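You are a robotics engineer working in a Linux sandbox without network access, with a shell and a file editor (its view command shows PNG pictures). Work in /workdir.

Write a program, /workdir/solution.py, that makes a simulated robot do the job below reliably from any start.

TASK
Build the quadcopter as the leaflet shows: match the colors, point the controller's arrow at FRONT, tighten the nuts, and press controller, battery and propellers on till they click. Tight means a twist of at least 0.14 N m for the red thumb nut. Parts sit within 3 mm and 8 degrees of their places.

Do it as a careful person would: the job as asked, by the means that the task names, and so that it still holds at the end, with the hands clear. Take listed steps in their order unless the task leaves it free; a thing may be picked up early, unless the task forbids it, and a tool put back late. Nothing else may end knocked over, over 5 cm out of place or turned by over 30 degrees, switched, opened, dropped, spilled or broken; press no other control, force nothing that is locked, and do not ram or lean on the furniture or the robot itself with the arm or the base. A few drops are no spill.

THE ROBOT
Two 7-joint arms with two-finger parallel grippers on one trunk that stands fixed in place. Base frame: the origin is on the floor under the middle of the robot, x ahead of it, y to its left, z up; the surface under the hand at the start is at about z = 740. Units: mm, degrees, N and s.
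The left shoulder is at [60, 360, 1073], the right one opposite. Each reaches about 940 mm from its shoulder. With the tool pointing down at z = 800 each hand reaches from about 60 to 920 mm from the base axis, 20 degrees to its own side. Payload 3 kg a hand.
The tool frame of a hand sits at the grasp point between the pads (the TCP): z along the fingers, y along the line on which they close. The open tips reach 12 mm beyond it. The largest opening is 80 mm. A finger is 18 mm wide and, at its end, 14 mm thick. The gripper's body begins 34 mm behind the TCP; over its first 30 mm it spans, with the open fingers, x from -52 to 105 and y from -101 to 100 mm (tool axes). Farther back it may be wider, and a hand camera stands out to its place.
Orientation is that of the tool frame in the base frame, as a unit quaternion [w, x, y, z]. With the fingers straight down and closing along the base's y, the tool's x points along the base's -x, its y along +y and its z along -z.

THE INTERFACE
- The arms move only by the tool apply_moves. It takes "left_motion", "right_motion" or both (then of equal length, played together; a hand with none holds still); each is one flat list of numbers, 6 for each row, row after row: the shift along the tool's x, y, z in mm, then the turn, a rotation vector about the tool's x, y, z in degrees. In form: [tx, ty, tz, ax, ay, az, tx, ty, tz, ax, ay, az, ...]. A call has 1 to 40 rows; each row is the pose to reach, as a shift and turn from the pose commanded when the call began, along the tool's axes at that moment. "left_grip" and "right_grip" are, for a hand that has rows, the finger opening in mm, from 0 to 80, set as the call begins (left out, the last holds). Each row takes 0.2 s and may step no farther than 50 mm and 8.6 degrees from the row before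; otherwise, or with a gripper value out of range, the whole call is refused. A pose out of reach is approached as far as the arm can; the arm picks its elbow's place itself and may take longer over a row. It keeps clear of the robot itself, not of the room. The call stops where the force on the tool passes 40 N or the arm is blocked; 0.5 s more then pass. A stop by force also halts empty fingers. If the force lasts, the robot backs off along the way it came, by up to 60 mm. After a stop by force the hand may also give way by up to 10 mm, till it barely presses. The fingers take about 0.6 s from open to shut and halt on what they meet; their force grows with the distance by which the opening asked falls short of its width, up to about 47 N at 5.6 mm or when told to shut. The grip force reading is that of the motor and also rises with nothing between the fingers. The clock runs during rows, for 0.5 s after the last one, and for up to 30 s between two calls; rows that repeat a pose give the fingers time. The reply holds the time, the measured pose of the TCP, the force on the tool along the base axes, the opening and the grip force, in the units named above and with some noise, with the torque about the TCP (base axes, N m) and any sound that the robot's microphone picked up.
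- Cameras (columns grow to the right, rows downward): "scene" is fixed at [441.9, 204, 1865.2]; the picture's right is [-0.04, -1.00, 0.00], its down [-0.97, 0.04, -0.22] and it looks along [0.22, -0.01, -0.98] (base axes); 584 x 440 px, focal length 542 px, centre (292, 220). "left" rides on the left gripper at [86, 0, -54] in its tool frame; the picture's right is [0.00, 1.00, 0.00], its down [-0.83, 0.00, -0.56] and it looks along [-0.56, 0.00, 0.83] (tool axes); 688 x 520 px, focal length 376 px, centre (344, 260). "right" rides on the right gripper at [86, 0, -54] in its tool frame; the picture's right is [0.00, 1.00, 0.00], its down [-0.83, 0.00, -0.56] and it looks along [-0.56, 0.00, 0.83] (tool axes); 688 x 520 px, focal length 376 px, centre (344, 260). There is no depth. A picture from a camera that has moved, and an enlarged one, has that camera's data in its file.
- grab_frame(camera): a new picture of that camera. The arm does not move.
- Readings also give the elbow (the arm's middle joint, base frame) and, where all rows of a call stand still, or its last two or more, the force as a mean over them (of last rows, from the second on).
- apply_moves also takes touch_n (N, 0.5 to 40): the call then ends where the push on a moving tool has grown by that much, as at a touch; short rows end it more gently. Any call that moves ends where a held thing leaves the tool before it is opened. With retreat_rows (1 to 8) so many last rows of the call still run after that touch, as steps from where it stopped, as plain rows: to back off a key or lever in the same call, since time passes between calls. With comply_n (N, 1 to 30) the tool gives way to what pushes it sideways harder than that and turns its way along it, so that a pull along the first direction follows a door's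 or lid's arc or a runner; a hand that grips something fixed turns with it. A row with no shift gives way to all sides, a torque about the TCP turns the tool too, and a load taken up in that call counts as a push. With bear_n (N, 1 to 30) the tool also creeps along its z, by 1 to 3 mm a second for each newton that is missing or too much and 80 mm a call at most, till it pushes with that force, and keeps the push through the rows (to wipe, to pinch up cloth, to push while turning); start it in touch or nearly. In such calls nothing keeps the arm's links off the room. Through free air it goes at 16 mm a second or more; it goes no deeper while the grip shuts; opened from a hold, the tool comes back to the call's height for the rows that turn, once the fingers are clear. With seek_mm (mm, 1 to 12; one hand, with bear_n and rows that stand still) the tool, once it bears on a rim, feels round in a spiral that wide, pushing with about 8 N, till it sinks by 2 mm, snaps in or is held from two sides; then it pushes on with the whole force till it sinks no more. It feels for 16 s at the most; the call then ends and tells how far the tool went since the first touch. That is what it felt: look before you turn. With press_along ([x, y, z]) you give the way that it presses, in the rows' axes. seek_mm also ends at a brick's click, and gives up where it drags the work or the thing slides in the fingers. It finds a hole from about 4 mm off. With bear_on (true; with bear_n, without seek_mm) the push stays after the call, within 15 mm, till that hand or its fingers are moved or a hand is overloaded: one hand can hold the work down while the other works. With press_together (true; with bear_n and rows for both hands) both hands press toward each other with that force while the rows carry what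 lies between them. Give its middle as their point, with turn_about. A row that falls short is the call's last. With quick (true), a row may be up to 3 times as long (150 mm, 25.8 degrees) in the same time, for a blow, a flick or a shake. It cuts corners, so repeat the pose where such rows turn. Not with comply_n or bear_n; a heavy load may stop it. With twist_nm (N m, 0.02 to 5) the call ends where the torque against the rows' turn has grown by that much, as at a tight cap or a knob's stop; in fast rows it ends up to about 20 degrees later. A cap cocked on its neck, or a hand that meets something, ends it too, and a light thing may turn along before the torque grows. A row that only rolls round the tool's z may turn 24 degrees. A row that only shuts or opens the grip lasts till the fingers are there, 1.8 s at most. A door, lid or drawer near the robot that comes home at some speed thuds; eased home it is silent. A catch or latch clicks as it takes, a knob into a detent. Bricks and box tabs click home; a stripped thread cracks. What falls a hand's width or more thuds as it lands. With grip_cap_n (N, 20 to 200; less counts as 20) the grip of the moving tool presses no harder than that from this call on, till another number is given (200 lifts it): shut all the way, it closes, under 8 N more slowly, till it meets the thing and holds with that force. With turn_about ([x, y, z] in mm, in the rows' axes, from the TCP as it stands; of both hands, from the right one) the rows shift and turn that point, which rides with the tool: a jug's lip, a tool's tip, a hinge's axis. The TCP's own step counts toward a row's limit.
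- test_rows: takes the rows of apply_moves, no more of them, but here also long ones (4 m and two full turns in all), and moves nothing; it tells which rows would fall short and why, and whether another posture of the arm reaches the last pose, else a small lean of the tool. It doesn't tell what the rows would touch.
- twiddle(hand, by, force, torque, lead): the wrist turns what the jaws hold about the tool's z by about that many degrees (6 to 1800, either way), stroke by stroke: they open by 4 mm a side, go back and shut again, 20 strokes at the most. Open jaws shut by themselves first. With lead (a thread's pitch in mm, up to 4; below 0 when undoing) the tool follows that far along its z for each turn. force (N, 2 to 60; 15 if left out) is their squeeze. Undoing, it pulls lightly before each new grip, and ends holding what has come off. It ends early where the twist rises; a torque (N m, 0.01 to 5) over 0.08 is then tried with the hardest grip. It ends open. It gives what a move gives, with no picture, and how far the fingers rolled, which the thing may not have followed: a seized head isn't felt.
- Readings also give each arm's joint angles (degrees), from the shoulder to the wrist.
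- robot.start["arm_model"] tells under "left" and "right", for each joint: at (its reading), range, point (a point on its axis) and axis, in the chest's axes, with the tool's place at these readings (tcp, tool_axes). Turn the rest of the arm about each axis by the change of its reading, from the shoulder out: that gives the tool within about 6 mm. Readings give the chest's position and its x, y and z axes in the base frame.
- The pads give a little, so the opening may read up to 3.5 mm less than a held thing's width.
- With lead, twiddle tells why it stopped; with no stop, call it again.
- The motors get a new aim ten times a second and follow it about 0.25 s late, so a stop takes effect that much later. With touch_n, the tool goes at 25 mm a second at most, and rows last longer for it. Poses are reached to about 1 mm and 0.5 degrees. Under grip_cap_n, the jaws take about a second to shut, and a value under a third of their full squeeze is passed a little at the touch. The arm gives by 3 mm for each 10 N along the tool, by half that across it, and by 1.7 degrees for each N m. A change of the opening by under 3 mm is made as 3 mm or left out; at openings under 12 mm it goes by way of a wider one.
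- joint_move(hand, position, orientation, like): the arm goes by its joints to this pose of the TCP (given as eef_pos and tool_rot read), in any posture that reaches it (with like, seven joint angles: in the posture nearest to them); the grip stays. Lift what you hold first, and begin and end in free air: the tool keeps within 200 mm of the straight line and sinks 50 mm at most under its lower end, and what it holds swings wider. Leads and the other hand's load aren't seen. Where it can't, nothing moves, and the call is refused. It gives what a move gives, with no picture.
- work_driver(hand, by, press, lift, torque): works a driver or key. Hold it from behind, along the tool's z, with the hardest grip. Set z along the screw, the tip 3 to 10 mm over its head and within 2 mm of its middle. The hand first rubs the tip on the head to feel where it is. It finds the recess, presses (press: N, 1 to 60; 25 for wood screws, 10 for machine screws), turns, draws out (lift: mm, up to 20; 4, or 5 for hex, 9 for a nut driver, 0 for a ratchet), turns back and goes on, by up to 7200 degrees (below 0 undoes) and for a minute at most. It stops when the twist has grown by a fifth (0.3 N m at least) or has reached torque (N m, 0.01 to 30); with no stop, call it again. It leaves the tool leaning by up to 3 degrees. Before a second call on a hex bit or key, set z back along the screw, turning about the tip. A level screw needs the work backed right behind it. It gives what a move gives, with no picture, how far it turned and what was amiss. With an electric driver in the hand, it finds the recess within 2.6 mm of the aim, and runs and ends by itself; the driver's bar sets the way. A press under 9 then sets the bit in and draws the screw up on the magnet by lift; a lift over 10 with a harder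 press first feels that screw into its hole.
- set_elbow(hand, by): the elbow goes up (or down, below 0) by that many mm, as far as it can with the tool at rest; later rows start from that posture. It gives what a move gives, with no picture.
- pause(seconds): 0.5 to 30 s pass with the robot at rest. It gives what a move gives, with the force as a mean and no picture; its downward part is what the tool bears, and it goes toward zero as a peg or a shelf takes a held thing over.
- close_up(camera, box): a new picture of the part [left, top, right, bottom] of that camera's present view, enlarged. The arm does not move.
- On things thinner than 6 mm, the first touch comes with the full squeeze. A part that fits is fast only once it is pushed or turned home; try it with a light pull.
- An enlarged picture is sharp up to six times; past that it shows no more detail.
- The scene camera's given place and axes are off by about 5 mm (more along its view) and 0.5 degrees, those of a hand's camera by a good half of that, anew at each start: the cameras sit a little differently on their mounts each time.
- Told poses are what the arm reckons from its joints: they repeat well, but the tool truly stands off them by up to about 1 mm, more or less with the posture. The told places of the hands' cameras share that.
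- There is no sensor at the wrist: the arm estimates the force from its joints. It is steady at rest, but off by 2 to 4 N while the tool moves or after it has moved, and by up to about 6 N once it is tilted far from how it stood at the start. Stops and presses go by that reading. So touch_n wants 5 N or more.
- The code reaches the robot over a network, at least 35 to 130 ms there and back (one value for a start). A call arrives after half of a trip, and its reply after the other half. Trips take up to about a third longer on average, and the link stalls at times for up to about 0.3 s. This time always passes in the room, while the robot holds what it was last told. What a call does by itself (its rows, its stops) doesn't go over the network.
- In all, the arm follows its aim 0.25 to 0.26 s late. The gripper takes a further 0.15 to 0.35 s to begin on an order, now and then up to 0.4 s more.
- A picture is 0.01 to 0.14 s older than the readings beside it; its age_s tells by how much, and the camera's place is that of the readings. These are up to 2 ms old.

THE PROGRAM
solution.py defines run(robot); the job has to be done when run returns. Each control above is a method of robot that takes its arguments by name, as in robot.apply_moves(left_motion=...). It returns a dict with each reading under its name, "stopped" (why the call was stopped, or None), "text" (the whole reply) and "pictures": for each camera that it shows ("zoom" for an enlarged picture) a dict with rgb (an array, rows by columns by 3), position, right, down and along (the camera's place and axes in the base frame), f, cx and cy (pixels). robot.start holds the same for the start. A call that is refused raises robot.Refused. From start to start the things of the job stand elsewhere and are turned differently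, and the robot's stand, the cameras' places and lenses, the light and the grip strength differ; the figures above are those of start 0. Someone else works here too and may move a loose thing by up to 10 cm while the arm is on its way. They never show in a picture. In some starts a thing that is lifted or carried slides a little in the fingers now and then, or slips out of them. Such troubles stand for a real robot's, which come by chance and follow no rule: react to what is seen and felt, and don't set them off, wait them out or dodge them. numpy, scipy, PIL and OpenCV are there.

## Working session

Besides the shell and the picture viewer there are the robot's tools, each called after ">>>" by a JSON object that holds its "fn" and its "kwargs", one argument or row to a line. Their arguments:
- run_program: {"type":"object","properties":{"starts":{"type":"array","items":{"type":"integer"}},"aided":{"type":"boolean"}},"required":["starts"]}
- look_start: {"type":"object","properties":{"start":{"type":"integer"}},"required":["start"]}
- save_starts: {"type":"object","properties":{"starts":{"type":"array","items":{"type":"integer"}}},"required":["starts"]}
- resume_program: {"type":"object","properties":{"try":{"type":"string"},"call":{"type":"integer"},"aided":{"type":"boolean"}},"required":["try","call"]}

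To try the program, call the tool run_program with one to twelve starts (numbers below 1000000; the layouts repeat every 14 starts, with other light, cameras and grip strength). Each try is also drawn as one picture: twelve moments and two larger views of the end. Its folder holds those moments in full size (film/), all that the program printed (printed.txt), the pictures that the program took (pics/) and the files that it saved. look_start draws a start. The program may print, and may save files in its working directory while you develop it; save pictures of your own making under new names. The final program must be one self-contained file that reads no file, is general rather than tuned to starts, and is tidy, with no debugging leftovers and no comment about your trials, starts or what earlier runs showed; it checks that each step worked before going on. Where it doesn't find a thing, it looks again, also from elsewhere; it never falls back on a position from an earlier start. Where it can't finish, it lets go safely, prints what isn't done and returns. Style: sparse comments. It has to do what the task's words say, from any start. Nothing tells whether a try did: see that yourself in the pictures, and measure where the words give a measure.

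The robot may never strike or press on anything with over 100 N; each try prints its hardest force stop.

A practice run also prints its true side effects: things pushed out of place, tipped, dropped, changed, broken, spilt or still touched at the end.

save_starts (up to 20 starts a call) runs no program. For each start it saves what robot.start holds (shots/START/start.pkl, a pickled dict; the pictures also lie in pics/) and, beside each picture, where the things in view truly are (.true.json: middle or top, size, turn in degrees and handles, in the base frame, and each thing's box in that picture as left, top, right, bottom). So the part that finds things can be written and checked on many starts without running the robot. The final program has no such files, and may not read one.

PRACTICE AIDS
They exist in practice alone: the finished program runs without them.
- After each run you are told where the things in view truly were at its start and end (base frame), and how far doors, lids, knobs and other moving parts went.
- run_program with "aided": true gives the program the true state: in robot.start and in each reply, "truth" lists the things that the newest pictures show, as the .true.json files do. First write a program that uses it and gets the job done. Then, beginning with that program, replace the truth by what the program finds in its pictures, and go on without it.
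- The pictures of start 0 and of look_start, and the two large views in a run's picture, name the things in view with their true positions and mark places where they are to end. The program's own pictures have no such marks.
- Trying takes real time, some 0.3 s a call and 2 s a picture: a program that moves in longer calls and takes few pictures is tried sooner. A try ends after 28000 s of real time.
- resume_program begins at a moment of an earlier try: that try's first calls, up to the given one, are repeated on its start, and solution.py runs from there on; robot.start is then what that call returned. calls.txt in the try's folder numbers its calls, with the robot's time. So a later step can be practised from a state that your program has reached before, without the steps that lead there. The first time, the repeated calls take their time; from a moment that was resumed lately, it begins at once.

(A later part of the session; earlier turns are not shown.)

```bash
cd /workdir
awk '/brace/{f=1} f' runs/025_start49/dev.txt | head -16 | cut -c1-200; n=$(grep -m1 brace runs/025_start49/dev.txt | tr -d '[' | cut -d' ' -f1); awk -v n=$n '$1>n && $1<n+26' runs/025_start49/trace.txt | cut -c1-200
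```

```text
[647 796s 913 c103] brace right -2.0 [False  True False False] [[  -0.16    0.59   -0.79]
 [ 722.2  -101.06  785.66]]
[648 797s 913 c103]    said ['left hand out of reach, approached as far as the arm can: row 1']
[651 804s 917 c103]    said ['left hand out of reach, approached as far as the arm can: row 1']
[654 809s 921 c103]    said ['left hand out of reach, approached as far as the arm can: row 1']
[656 809s 922 c104]   reg [0.75] [] [ 0.3  0.9  1.2  0.1 -0.  -0.2]
[659 816s 929 c104]   grip 26.7 27.6 [ 0.  -0.3 -0.6 -0.   0.1  0.1]
[663 824s 960 c104]    said ['left hand out of reach, approached as far as the arm can: row 1']
[664 824s 961 c104]    test left (row 5: joint 7 at its end ; short by 0.0 mm and 81.0 degrees; another posture of the arm reaches the last pose)
[666 828s 976 c104]    unwind [22.6, 5.0, 0.0, 119.7, 0.0, 55.3, 75.1] [ 577.7  144.6 1022.8]
[669 830s 987 c104]    test left (row 5: joint 7 at its end ; short by 0.0 mm and 81.0 degrees; another posture of the arm reaches the last pose)
[669 830s 987 c104] TROUBLE the left hand does not reach its goal
[680 846s 1014 c104]    test left (row 17: joint 7 at its end ; short by 3.0 mm and 118.0 degrees; another posture of the arm reaches the last pose)
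[681 846s 1015 c104]    test left (row 17: joint 7 at its end ; short by 4.0 mm and 115.0 degrees; another posture of the arm reaches the last pose)
[682 846s 1015 c104]    test left (row 16: joint 7 at its end ; short by 4.0 mm and 120.0 degrees; another posture of the arm reaches the last pose)
[683 846s 1015 c104]    test left (row 13: joint 7 at its end ; short by 9.0 mm and 5.0 degrees; another posture of the arm reaches the last pose)
648 797.3 set_elbow {'hand': 'left', 'by': 250} -> [595.6, 283.1, 945.8] yaw -79.3 lean [-35.4  -3. ] w 79.9 F [-0.3, 0.6, 0.8] q [146, -12, -145, 129, 42, 46, -110] 
649 797.3 test_rows {'left_motion': '22rows'}
650 802.5 apply_moves {'left_motion': '23rows'} -> [469.8, 480.7, 1059.7] yaw -0.1 lean [-0.2  0. ] w 79.9 F [-0.6, -1.6, 0.4] q [116, 28, -136, 141, 22, 62, -34] 
651 803.9 set_elbow {'hand': 'left', 'by': 250} -> [469.6, 480.9, 1059.3] yaw -0.1 lean [-0.2  0.1] w 79.9 F [-0.8, -0.9, 0.3] q [143, 21, -161, 142, 8, 59, -23] 
652 803.9 test_rows {'right_motion': '12rows'}
653 808.1 apply_moves {'right_motion': '13rows', 'right_grip': 80.0} -> [722.3, -101.2, 840.6] yaw 104.3 lean [36.6  9.7] w 79.9 F [-0.4, -2.3, 0.3] q [-11, 53, 32, 86, 17, 50, -105] 
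654 809.4 set_elbow {'hand': 'right', 'by': 250} -> [722.2, -100.7, 841.1] yaw 104.3 lean [36.7  9.6] w 79.9 F [-0.9, -2.1, -0.5] q [8, 48, 7, 85, 41, 56, -117] 
655 809.4 test_rows {'right_motion': '1rows'}
656 809.4 grab_frame {'camera': 'right'}
657 811.7 apply_moves {'right_motion': '3rows', 'right_grip': 37.6} -> [722.3, -101.1, 831.3] yaw 104.3 lean [36.4  9.6] w 37.6 F [-1.4, -1.9, 1.4] q [9, 49, 7, 84, 40, 56, -117] 
658 814.7 apply_moves {'right_motion': '12rows', 'touch_n': 7.0} -> [722.3, -100.9, 786.6] yaw 104.3 lean [36.3  9.6] w 37.6 F [2.2, -2.4, 1.2] q [8, 54, 8, 82, 40, 53, -119] 
659 815.9 apply_moves {'right_motion': '1rows', 'right_grip': 0.0} -> [722.5, -100.8, 787.3] yaw 104.3 lean [36.4  9.6] w 26.7 F [1.7, -2.1, 1.6] q [8, 54, 8, 82, 41, 53, -119] 
660 815.9 test_rows {'left_motion': '18rows'}
661 820.9 apply_moves {'left_motion': '19rows', 'left_grip': 80.0} -> [609.5, 16.4, 871.3] yaw 72.0 lean [0.4 0.2] w 79.9 F [-1.6, -1.2, -0.3] q [77, 47, -52, 102, 44, 55, 78] 
662 822.0 pause {'seconds': 0.5}
663 823.7 set_elbow {'hand': 'left', 'by': 250} -> [610.0, 16.7, 872.4] yaw 72.0 lean [0.4 0. ] w 79.9 F [-0.5, 0.2, -1.6] q [43, 32, -12, 104, 9, 45, 98] 
664 823.7 test_rows {'left_motion': '6rows'}
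665 825.5 apply_moves {'left_motion': '6rows'} -> [609.2, 17.7, 998.9] yaw 72.0 lean [0.3 0.1] w 79.9 F [0.3, -0.1, -0.8] q [44, 22, -14, 101, 6, 59, 100] 
666 827.6 joint_move {'hand': 'left', 'position': [577.407236537793, 145.92275791333125, 1022.9000000000001], 'orientation': [0.0, -0.44257074377600786, 0.8967335929659106, 0.0], 'like': [22.463959809
667 827.6 test_rows {'left_motion': '9rows'}
668 830.2 apply_moves {'left_motion': '10rows', 'left_grip': 80.0} -> [608.6, 16.3, 873.1] yaw 71.9 lean [-0.2  0. ] w 79.9 F [0.5, -0.9, -0.4] q [31, 31, 1, 105, 0, 44, 104] 
669 830.2 test_rows {'left_motion': '6rows'}
670 831.3 pause {'seconds': 0.5}
671 832.1 apply_moves {'left_motion': '1rows', 'left_grip': 80.0} -> [608.6, 16.4, 873.1] yaw 71.9 lean [-0.2  0. ] w 79.9 F [0.5, -0.9, -0.4] q [31, 31, 1, 105, 0, 44, 104] 
672 833.6 apply_moves {'left_motion': '5rows'} -> [608.7, 16.5, 928.8] yaw 71.9 lean [-0.2  0. ] w 79.9 F [-0.2, -1.4, -1.2] q [31, 26, 1, 104, 0, 50, 104] 
```

```bash
cd /workdir && ls && wc -l src/*.py x/*.py
```

```text
base0.py
build.py
dev.py
dev.txt
ed.py
fing0.pkl
fing1.pkl
models0.py
mont.py
mounts.pkl
mounts2.pkl
o1.txt
o2.txt
off.py
pics
res.py
runs
shots
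solution.py
src
src_v1
src_v2
start0
sv.py
t1.py
t10.py
t11.py
t12.py
t13.py
t14.py
t15.py
t16.py
t17.py
t18.py
t19.py
t2.py
t20.py
t22.py
t23.py
t24.py
t2b.py
t3.py
t4.py
t5.py
t6.py
t7.py
t8.py
t9.py
tab.py
v
x
    83 src/a_geom.py
   135 src/b_shape.py
   166 src/c_models.py
   256 src/d_vision.py
   313 src/e_detect.py
   227 src/f_robot.py
   260 src/g_plan.py
   231 src/h_scene.py
   371 src/i_job.py
    13 x/_res.py
     1 x/all.py
     1 x/arms.py
    81 x/dev.py
    10 x/e1.py
     5 x/e2.py
    38 x/e3.py
    16 x/e4.py
     8 x/full.py
    22 x/kin.py
     3 x/look.py
    21 x/survey.py
  2261 total
```

```bash
cd /workdir && cat src/a_geom.py src/f_robot.py
```

```text
import contextlib
import functools
import itertools

import cv2
import numpy as np
from scipy import ndimage
from scipy.spatial.transform import Rotation

X, Y, Z = np.eye(3)


def unit(v):
    v = np.asarray(v, float)
    return v / np.maximum(np.linalg.norm(v, axis=-1, keepdims=True), 1e-9)


def turn(axis, degrees):
    return Rotation.from_rotvec(unit(axis) * np.radians(degrees)).as_matrix()


def pose(p=(0, 0, 0), R=None):
    T = np.eye(4)
    T[:3, 3] = p
    if R is not None:
        T[:3, :3] = R
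    return T


def flat(x=0, y=0, z=0, yaw=0):
    return pose((x, y, z), turn(Z, yaw))


def inverse(T):
    return np.linalg.inv(T)


def apply(T, P):
    return np.asarray(P, float) @ T[:3, :3].T + T[:3, 3]


def shifted(T, d):
    return pose(T[:3, 3] + d, T[:3, :3])


def twist(d):
    """Pose from a shift in mm and a rotation vector in degrees."""
    return pose(d[:3], Rotation.from_rotvec(np.radians(d[3:])).as_matrix())


def untwist(T):
    return np.r_[T[:3, 3], np.degrees(Rotation.from_matrix(T[:3, :3]).as_rotvec())]


def distance(A, B):
    return float(np.linalg.norm(A[:3, 3] - B[:3, 3]))


def angle(A, B):
    return float(np.linalg.norm(untwist(inverse(A) @ B)[3:]))


def heading(v):
    return float(np.degrees(np.arctan2(v[1], v[0])))


def tilt(T):
    return float(np.degrees(np.arccos(np.clip(T[2, 2], -1, 1))))


def wrap(a, period=360):
    return (a + period / 2) % period - period / 2


def grid(*axes):
    return np.stack(np.meshgrid(*axes, indexing="ij"), -1).reshape(-1, len(axes)).astype(float)


def circle(n):
    a = (np.arange(n) + 0.5) * 2 * np.pi / n
    return np.c_[np.cos(a), np.sin(a), np.zeros(n)]


DOWN = np.diag([-1.0, 1, -1])


class Trouble(Exception):
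    pass


class Refusal(Trouble):
    pass


def across(v, axis):
    return unit(v - (v * axis).sum(-1, keepdims=True) * axis)


def between(a, b):
    return np.degrees(np.arccos(np.clip((a * b).sum(-1), -1, 1)))


def rising(T):
    """The steepest way up along which a tool's pads slide without touching what is between them."""
    return across(Z, T[:3, 1])


def leaning(R):
    """Splits a tool's orientation into the lean of its fingers, as a rotation vector, and a yaw."""
    lean = unit(np.cross(-Z, R[:, 2])) * np.radians(between(-Z, R[:, 2]))
    return lean, heading(Rotation.from_rotvec(-lean).apply(-R[:, 0]))


def sweep(A, B, long_way=False, step=45.0):
    """Poses from A to B, each within a row's limits of the one before."""
    (lean0, yaw0), (lean1, yaw1) = leaning(A[:3, :3]), leaning(B[:3, :3])
    spin = wrap(yaw1 - yaw0)
    spin -= 360 * np.sign(spin) * long_way
    n = int(max(distance(A, B) / step, (abs(spin) + np.degrees(np.linalg.norm(lean1 - lean0))) / (step / 5.7))) + 1
    s = np.arange(1, n + 1)[:, None] / n
    T = np.tile(np.eye(4), (n, 1, 1))
    T[:, :3, 3] = A[:3, 3] + s * (B[:3, 3] - A[:3, 3])
    T[:, :3, :3] = (Rotation.from_rotvec(lean0 + s * (lean1 - lean0))
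                    * Rotation.from_rotvec(np.radians(yaw0 + s * spin) * Z)).as_matrix() @ DOWN
    return T


class Hand:
    def __init__(self, name, robot):
        start = robot.start
        self.name, self.robot, self.side = name, robot, 1 if name == "left" else -1
        self.shoulder = np.add(start["chest position"], start["arm_model"][name]["point"][0])
        self.lens = start["pictures"][name]
        self.mount, self.tint = NOMINAL_MOUNT, np.ones(3)
        self.other, self.load, self.hold, self.plan, self.heard = None, None, None, None, ""
        self.reply = start
        self.read(start)

    def read(self, reply):
        w, *xyz = reply[self.name + "_tool_rot"]
        self.T = pose(reply[self.name + "_eef_pos"], Rotation.from_quat([*xyz, w]).as_matrix())
        self.width, self.force = reply[self.name + "_width"], np.array(reply[self.name + "_force"])
        self.elbow = np.array(reply[self.name + "_elbow"])
        if self.load:
            self.load.T = self.T @ self.hold

    def call(self, control, **arguments):
        try:
            self.reply = getattr(self.robot, control)(**arguments)
        except self.robot.Refused as refusal:
            raise Refusal(f"{control} was refused: {refusal}") from refusal
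        self.read(self.reply)
        self.other.read(self.reply)
        self.heard += str(self.reply.get("heard", ""))
        note('SAID', self.reply)
        if self.load and "left the tool" in (self.reply["stopped"] or ""):
            lost, self.load = self.load, None
            raise Trouble(f"the {lost.kind.name} slipped out of the fingers")
        return self.reply

    @property
    def clicked(self):
        return "snap" in self.heard or "click" in self.heard

    def margin(self, T):
        """How far tool poses lie within the arm's reach with the elbow up, in mm or degrees; below 0 is outside."""
        z, flange = T[..., :3, 2], T[..., :3, 3] - 207 * T[..., :3, 2] - self.shoulder
        out = across(flange - 300 * Z, z)
        for _ in range(4):
            wrist = flange - 88 * out
            span = np.linalg.norm(wrist, axis=-1, keepdims=True)
            line = wrist / span
            below = across(-Z, line)
            dip = np.arccos(np.clip((span ** 2 + 392.8 ** 2 - 326.6 ** 2) / (2 * span * 392.8), -1, 1)) + np.radians(12.1)
            forearm = line * np.cos(dip) + below * np.sin(dip)
            out = across(forearm, z)
        roll = between(unit(np.cross(forearm, z)), np.cross(line, below))
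        x = T[..., :3, 0]
        spin = self.side * np.degrees(np.arctan2((np.cross(out, x) * z).sum(-1), -(out * x).sum(-1)))
        return np.min([703 - span[..., 0], span[..., 0] - 260, between(forearm, z) - 12, 125 - roll,
                       152 - np.abs(wrap(spin + 45))], axis=0)

    def rows(self, poses):
        back = inverse(self.T)
        return {self.name + "_motion": [float(v) for T in poses for v in untwist(back @ T)]}

    def play(self, poses, grip=None, **options):
        if grip is not None:
            options[self.name + "_grip"] = float(np.clip(grip, 0, 80))
        return self.call("apply_moves", **self.rows(poses), **options)["stopped"]

    def follow(self, poses, grip=None):
        """Moves through free air."""
        poses = list(poses)
        while poses:
            n = next((i for i, T in enumerate(poses[:39]) if angle(self.T, T) > 170), min(len(poses), 39))
            goal = poses[n - 1]
            stopped = self.play(poses[:n] + [goal], grip)
            if distance(self.T, goal) > 1.5 or angle(self.T, goal) > 0.7:
                self.rest()
            if stopped or distance(self.T, goal) > 4 or angle(self.T, goal) > 2.5:
                raise Trouble(f"the {self.name} hand was stopped: {stopped or 'it fell short'}")
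            poses, grip = poses[n:], None

    def move(self, goal, grip=None, step=45.0):
        self.follow(sweep(self.T, goal, step=step), grip)

    def reaches(self, poses):
        """Whether the arm gets through these poses from its present posture."""
        text = self.robot.test_rows(**self.rows(poses[::-1 - len(poses) // 40][::-1]))["text"]
        note('TEST', text)
        return "fall short" not in text

    def raise_elbow(self):
        """Brings the elbow back up if it has swung aside, where it would stay."""
        flange = self.T[:3, 3] - 207 * self.T[:3, 2]
        if abs((self.elbow - self.shoulder) @ unit(np.cross(Z, flange - self.shoulder))) > 55:
            self.call("set_elbow", hand=self.name, by=250)

    def unwind(self, goal):
        """Lifts the tool high and brings the arm by its joints into an easy posture that faces the goal."""
        self.play(sweep(self.T, shifted(self.T, max(1000 - self.T[2, 3], 0) * Z), step=25))
        for share in (0.7, 0):
            base = share * -self.side * heading(goal[:3, 3] - self.shoulder)
            wrist = np.clip(wrap(base + self.side * leaning(goal[:3, :3])[1] + 45), -120, 120) - 45
            P = self.shoulder + 560 * turn(Z, -self.side * base) @ X - 50 * Z
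            x, y, z, w = Rotation.from_matrix(turn(Z, self.side * (wrist - base)) @ DOWN).as_quat().tolist()
            with contextlib.suppress(Refusal):
                self.call("joint_move", hand=self.name, position=P.tolist(), orientation=[w, x, y, z],
                          like=[float(base), 5, 0, 120, 0, 55, float(wrist)])
                note('   unwind', self.reply[self.name + '_joint angles'], self.T[:3, 3])
                break

    def feel(self, goal, way, enough, force=7.0, gently=8.0):
        """Goes along that way to the goal, or till the tool touches something twice; gives the length that is left."""
        left = (goal - self.T)[:3, 3] @ way
        for _ in range(5):
            marks = np.r_[np.arange(0, np.clip(left - 1, 1, gently), 1.6), np.arange(gently, left - 2, 5)][::-1]
            stopped = self.play([shifted(goal, -s * way) for s in marks], touch_n=force)
            before, left = left, (goal - self.T)[:3, 3] @ way
            if not stopped or left < enough or left > before - 0.7:
                break
        return left

    def back_off(self, way):
        """Draws back from a touch, after which the arm's aim may lie deeper than the tool."""
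        goal = shifted(self.T, way)
        self.play(sweep(self.T, goal, step=12))
        if distance(self.T, goal) > 5:
            self.move(goal, step=12)

    def press(self, force, rows=8):
        """Pushes straight down."""
        self.play([self.T] * rows, bear_n=force, press_along=[float(v) for v in -self.T[2, :3]])

    def shove(self):
        """Pushes straight down till the robot's own force limit ends it."""
        self.play([shifted(self.T, -s * Z) for s in np.arange(2.5, 30, 2.5)])

    def roll(self, start, degrees, grip=None):
        """Sets the fingers, then rolls about the tool's z from the start."""
        steps = np.linspace(0, degrees, int(abs(degrees) / 23.9) + 2)
        stopped = self.play([self.T] + [start @ flat(yaw=a) for a in steps], grip)
        if stopped:
            raise Trouble(f"the {self.name} hand was stopped: {stopped}")

    def twist(self, steps=8):
        """The mean torque against short rolls of 8 degrees."""
        readings = []
        for _ in range(steps):
            self.play([self.T @ flat(yaw=8)])
            readings.append(-self.T[:3, 2] @ self.reply[self.name + "_wrist_torque"])
        note('   twist', np.round(readings, 2))
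        return np.mean(readings[1:])

    def grip(self, width):
        self.play([self.T], width)

    def rest(self, seconds=0.5):
        self.call("pause", seconds=seconds)

    def look(self, target=None, span=0):
        """A view from the hand's camera; with a target, enlarged to about span mm from top to bottom."""
        size, share = np.array(self.lens["rgb"].shape[1::-1]), 1.0
        if target is not None:
            c = apply(inverse(self.T @ self.mount), target)
            share = max(span * self.lens["f"] / c[2] / size[1], 1 / 6)
        if share > 0.85:
            return self.view(self.robot.grab_frame(camera=self.name)["pictures"][self.name])
        half = size * share / 2
        middle = np.clip(c[:2] / c[2] * self.lens["f"] + [self.lens["cx"], self.lens["cy"]], half, size - half)
        return self.enlarge(np.r_[middle - half, middle + half])

    def enlarge(self, box):
        return self.view(self.robot.close_up(camera=self.name, box=[int(v) for v in box])["pictures"]["zoom"])

    def view(self, picture, taken=None):
        """Makes a view of a picture that was taken here, or with the same poses as another view."""
        tool = taken.tool if taken else self.T
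        blockers = taken.blockers if taken else [(gripper_shape(round(hand.width)), hand.T) for hand in (self, self.other)]
        view = View(picture, tool @ self.mount, self.tint, blockers)
        view.hand, view.tool, view.picture = self, tool, picture
        return view

    def viewpoints(self, eye, target):
        """Tool poses that put the camera at eye, looking at target, for all turns about the line of sight."""
        along = unit(np.subtract(target, eye))
        right = across(Y + 0.01 * X + 0.02 * Z, along)
        R = np.c_[right, np.cross(along, right), along]
        return np.array([pose(eye, R @ turn(Z, a)) @ inverse(self.mount) for a in range(0, 360, 15)])
```

```bash
cd /workdir && cat src/h_scene.py
```

```text
class Bench:
    """What is known of the table and the parts, and the hands' ways over them."""

    def __init__(self, robot):
        self.hands = left, right = Hand("left", robot), Hand("right", robot)
        left.other, right.other = right, left
        self.first_views = [hand.view(hand.lens) for hand in self.hands]
        self.table, self.plate, self.built, self.loose = None, None, [], []
        self.surveys, self.bracing = 0, None

    @property
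    def frame(self):
        return [self.plate] + self.built if self.plate else []

    def relief(self, *without):
        held = [hand.load for hand in self.hands]
        brace = [Body(gripper_shape(round(hand.width)), hand.T) for hand in self.hands if hand is self.bracing]
        return Relief(self.table, [b for b in self.frame + self.loose if b not in without and b not in held] + brace)

    def near(self, body):
        return [b for b in self.frame + self.loose if b is not body and np.linalg.norm(b.middle - body.middle) < 150]

    def routes(self, hand, goal, grip):
        """Ways that lead up, over all that stands between and down to the goal; the easiest on the arm come first."""
        points = np.r_[PALM_POINTS, jaw_points(round(hand.width)), jaw_points(round(grip or hand.width))]
        if hand.load:
            points = np.r_[points, swing(hand, 90 * (distance(hand.T, goal) > 70))]
        relief, found = self.table and self.relief(), []
        inward = hand.shoulder + 620 * across((hand.T + goal)[:3, 3] / 2 - hand.shoulder, Z)
        for long_way, detour in itertools.product((False, True), (0, 1, 2)):
            route = sweep(hand.T, goal, long_way, 12)
            if detour:
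                via = route[len(route) // 2]
                R = via[:3, :3] if detour == 1 else turn(Z, leaning(via[:3, :3])[1]) @ DOWN
                via = pose(np.r_[inward[:2], via[2, 3]], R)
                route = np.r_[sweep(hand.T, via, step=12), sweep(via, goal, step=12)]
            route = np.r_[[hand.T], route]
            if relief:
                lack = 10 - relief.gaps(route, points, 9)[0]
                route[:, 2, 3] = np.maximum(route[:, 2, 3], (route[:, 2, 3] + lack)[lack > 0].max(initial=0))
            poses = [*sweep(hand.T, route[0], step=25), *route[3:-1:3], route[-1], route[-1], *sweep(route[-1], goal, step=12)]
            found.append((min(hand.margin(route).min(), -3) - 2 * long_way - detour, poses))
        return [poses for _, poses in sorted(found, key=lambda route: -route[0])]

    def travel(self, hand, goal, grip=None, then=()):
        """Takes a hand to the goal, in a posture from which it reaches the poses that are to follow."""
        hand.raise_elbow()
        for stuck in (False, True):
            if stuck:
                hand.unwind(goal)
            route = next((poses for poses in self.routes(hand, goal, grip) if hand.reaches(poses)), None)
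            if route:
                hand.follow(route, grip)
                hand.raise_elbow()
                if not then or hand.reaches(then):
                    return
        raise Trouble(f"the {hand.name} hand does not reach its goal")

    def bring(self, hand, goal, height):
        """Carries the load at least that high over a pose, and so high that it could swing down without a touch."""
        tool = goal @ inverse(hand.hold)
        height = max(height, 8 - self.relief().gaps(tool[None], swing(hand, 90), 5)[0][0])
        self.travel(hand, shifted(tool, height * Z), then=[tool])

    def station(self, hand, eyes, target, merit):
        """Takes the hand's camera to the best of the poses from which it looks at the target."""
        poses = np.concatenate([hand.viewpoints(eye, target) for eye in eyes])
        value = merit(poses) + np.minimum(hand.margin(poses), 20) / np.where(hand.margin(poses) > 0, 100, 0.1)
        if self.table:
            value -= np.maximum(25 - self.relief().gaps(poses, np.r_[PALM_POINTS, jaw_points(70)], 9)[0], 0)
        self.travel(hand, poses[value.argmax()], 80)

    def park(self, hand):
        goal = pose((470, 480 * hand.side, 1060), DOWN)
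        if distance(hand.T, goal) > 20:
            self.travel(hand, goal)

    def make_room(self, hand, P):
        """Sends the other hand away if this one is to work near it."""
        if (hand.T[1, 3] - hand.other.T[1, 3]) * hand.side < 250 or (P[1] - hand.other.T[1, 3]) * hand.side < 300:
            self.park(hand.other)

    def watch(self, hand):
        """Sets a hand's camera to look at the frame from low on its own side."""
        P = self.plate.T[:3, 3] + 55 * Z
        eye = P + 430 * unit([-0.15, hand.side, 0.37])
        if np.linalg.norm((hand.T @ hand.mount)[:3, 3] - eye) > 40:
            self.make_room(hand, eye)
            self.station(hand, [eye], P, lambda T: -T[:, 2, 2])

    def overview(self):
        """Wide and enlarged views of the table from above, from other places each time."""
        wide, close, fingers = [], [], {}
        dx, dy = [(0, 0), (-50, 45), (25, -45)][self.surveys % 3]
        self.surveys += 1
        for hand, places in zip(self.hands, [(80, 300, 520), (-500, -290, -80)]):
            self.make_room(hand, (735, 0))
            for y in np.add(places, dy):
                self.station(hand, [(735 + dx, y, 1150)], (715, y, 740), lambda T: T[:, 0, 0])
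                wide.append(hand.look())
                close.append(hand.look((740, y, 750), 310))
            if self.table is None:
                h, w = hand.lens["rgb"].shape[:2]
                fingers[hand] = [hand.enlarge((x, h / 2, x + w / 2, h)) for x in (0, w / 2)]
        if self.table is None:
            self.calibrate(wide, fingers)
        return renewed(wide), renewed(close)

    def calibrate(self, wide, fingers):
        for hand in self.hands:
            hand.tint = find_tint([view for view in wide if view.hand is hand])
            hand.mount, quality = find_mount(renewed(fingers[hand]), hand.width)
            note('mount', hand.name, untwist(inverse(NOMINAL_MOUNT) @ hand.mount).round(1), round(quality, 2))
        self.table = Table(renewed(wide), 740.0)
        self.table.calibrate(renewed(wide + self.first_views))

    def lacking(self, kind):
        return kind.count - sum(body.kind is kind for body in self.frame + self.loose)

    def add(self, bodies):
        for body in bodies:
            if body.kind is PLATE:
                self.plate = body
            else:
                self.loose.append(body)

    def survey(self):
        """Looks the table over and finds the frame and the loose parts anew."""
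        wide, close = self.overview()
        views = wide + close
        if self.built:
            self.register(nearest(wide, self.plate.middle, 2))
        else:
            self.plate = None
        self.loose = [body for body in self.loose if nearest(views, body.middle) and SURE[body.kind is SPACER]
                      < refine(body, nearest(views, body.middle), self.near(body), self.table)]
        finder = Finder(views, self.table, self.frame + self.loose)
        for kind in KINDS:
            self.add(finder.find(kind, self.lacking(kind)))
        self.table.chart(wide, self.frame + self.loose)
        for kind in KINDS:
            visited = []
            for *_, P in finder.seeds(kind) if self.lacking(kind) else []:
                if self.lacking(kind) and len(visited) < 3 and all(np.linalg.norm(P - Q) > 80 for Q in visited):
                    visited.append(P)
                    self.examine(kind, P)
                    self.table.chart(wide, self.frame + self.loose)
        note('survey', [(b.kind.name[:8], round(float(b.quality), 2), round(tilt(b.T))) for b in self.loose if b.quality < 0.62 or tilt(b.T) > 30], [k.name for k in KINDS if self.lacking(k)])
        show('survey', wide[1:5], self.frame + self.loose, [])

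    def examine(self, kind, P, former=None):
        """Looks for a part near a place from close by, and forgets what was formerly taken for it."""
        hand = self.hands[int(P[1] < 0)]
        self.make_room(hand, P)
        back, views = across(hand.shoulder - P, Z), []
        for a in (-50, 50):
            eyes = [P + 260 * (turn(Z, a) @ back * np.sin(b) + Z * np.cos(b)) for b in (0.4, 0.6, 0.8)]
            self.station(hand, eyes, P, lambda T: -T[:, 2, 2])
            views.append(hand.look(P, 210))
        self.plate = None if former is self.plate else self.plate
        self.loose = [body for body in self.loose if body is not former]
        found = Finder(views, self.table, self.frame + self.loose).find(kind, 1)
        note('examine', kind.name, P.round(), [(b.middle.round(), round(float(b.quality), 2), round(tilt(b.T))) for b in found])
        show('exam', views, found, [])
        for body in found:
            body.examined = True
        self.add(found)

    def register(self, views, part=None, pivot=None, spread=None):
        """Fits the frame to views, of which the first sets the base; a part may move about a pivot by that spread.

        Gives the share of the part's edges that the views confirm.
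        """
        group = [body for body in self.frame if body is not part]
        frame = [body for body in group if body.kind not in PROPELLERS.values()]
        parts = [part] * bool(part)
        others = [b for b in self.loose + group if b not in frame + parts and distance(b.T, self.plate.T) < 250]

        def whole(mm):
            return Freedom([mm, mm, 0.8, 0.2, 0.2, mm / 2], [(body, self.plate.T) for body in group])

        def camera(view, mm):
            return Freedom([mm, mm, mm, 0.1, 0.1, 0.1], [(view, pose(self.plate.T[:3, 3]))])

        before = [body.T for body in group]
        if agreement(fit(frame, views[:1], [whole(2.5)], others + parts, 6)) < 0.5:
            move = Finder(views, self.table, parts).follow(group)
            for body in group:
                body.T = move @ body.T
            quality = agreement(fit(frame, views[:1], [whole(2.5)], others + parts, 6))
            note('follow', untwist(inverse(before[0]) @ self.plate.T).round(1), round(quality, 2))
            if quality < 0.45:
                show('lost', views, frame + parts, others)
                for body, T in zip(group, before):
                    body.T = T
                raise Trouble("the frame is not where it was")
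        for view in views[1:]:
            fit(frame, [view], [camera(view, 2)], others + parts, 6)
        freedoms = [whole(1)] + [camera(view, 1) for view in views[1:]]
        freedoms += [Freedom([0.2, 0.2, 0.2, 0.2, 0.2, 1.2], [(body, body.T @ pose(-80 * X))])
                     for body in frame if body.kind in ARMS.values()]
        if part:
            settle(part, views, pivot, spread, others + frame)
            freedoms.append(Freedom(0.6 * np.array(spread), [(part, pivot)]))
        contours = fit(frame + parts, views, freedoms, others, 2)
        show('reg', views, frame + parts, others)
        note('  reg', [round(float(agreement([c for c in contours if c.body is not part], None, v)), 2) for v in views], [round(float(agreement(contours, part, v)), 2) for v in views if part], untwist(inverse(before[0]) @ self.plate.T).round(1))
        return agreement(contours, part)


def swing(hand, degrees):
    """The load's points in the tool frame, also as they would lie if it turned that far between the pads."""
    P = apply(hand.hold, hand.load.shape.cloud[::5])
    return np.concatenate([P @ turn(Y, a) for a in range(-degrees, degrees + 1, 30)])


def renewed(views):
    """The same pictures under the cameras' present calibration."""
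    return [view.hand.view(view.picture, view) for view in views]


def settle(part, views, pivot, spread, others):
    """Fits a part that may have moved about a pivot, casting wider if need be; gives its agreement."""
    start, results = part.T, []
    for share, reach in [(1, 5), (3.5, 15)]:
        part.T = start
        results.append((agreement(fit([part], views, [Freedom(share * np.array(spread), [(part, pivot)])], others, reach)), part.T))
        if results[0][0] > 0.62:
            break
    quality, part.T = max(results, key=lambda result: result[0])
    return quality
```

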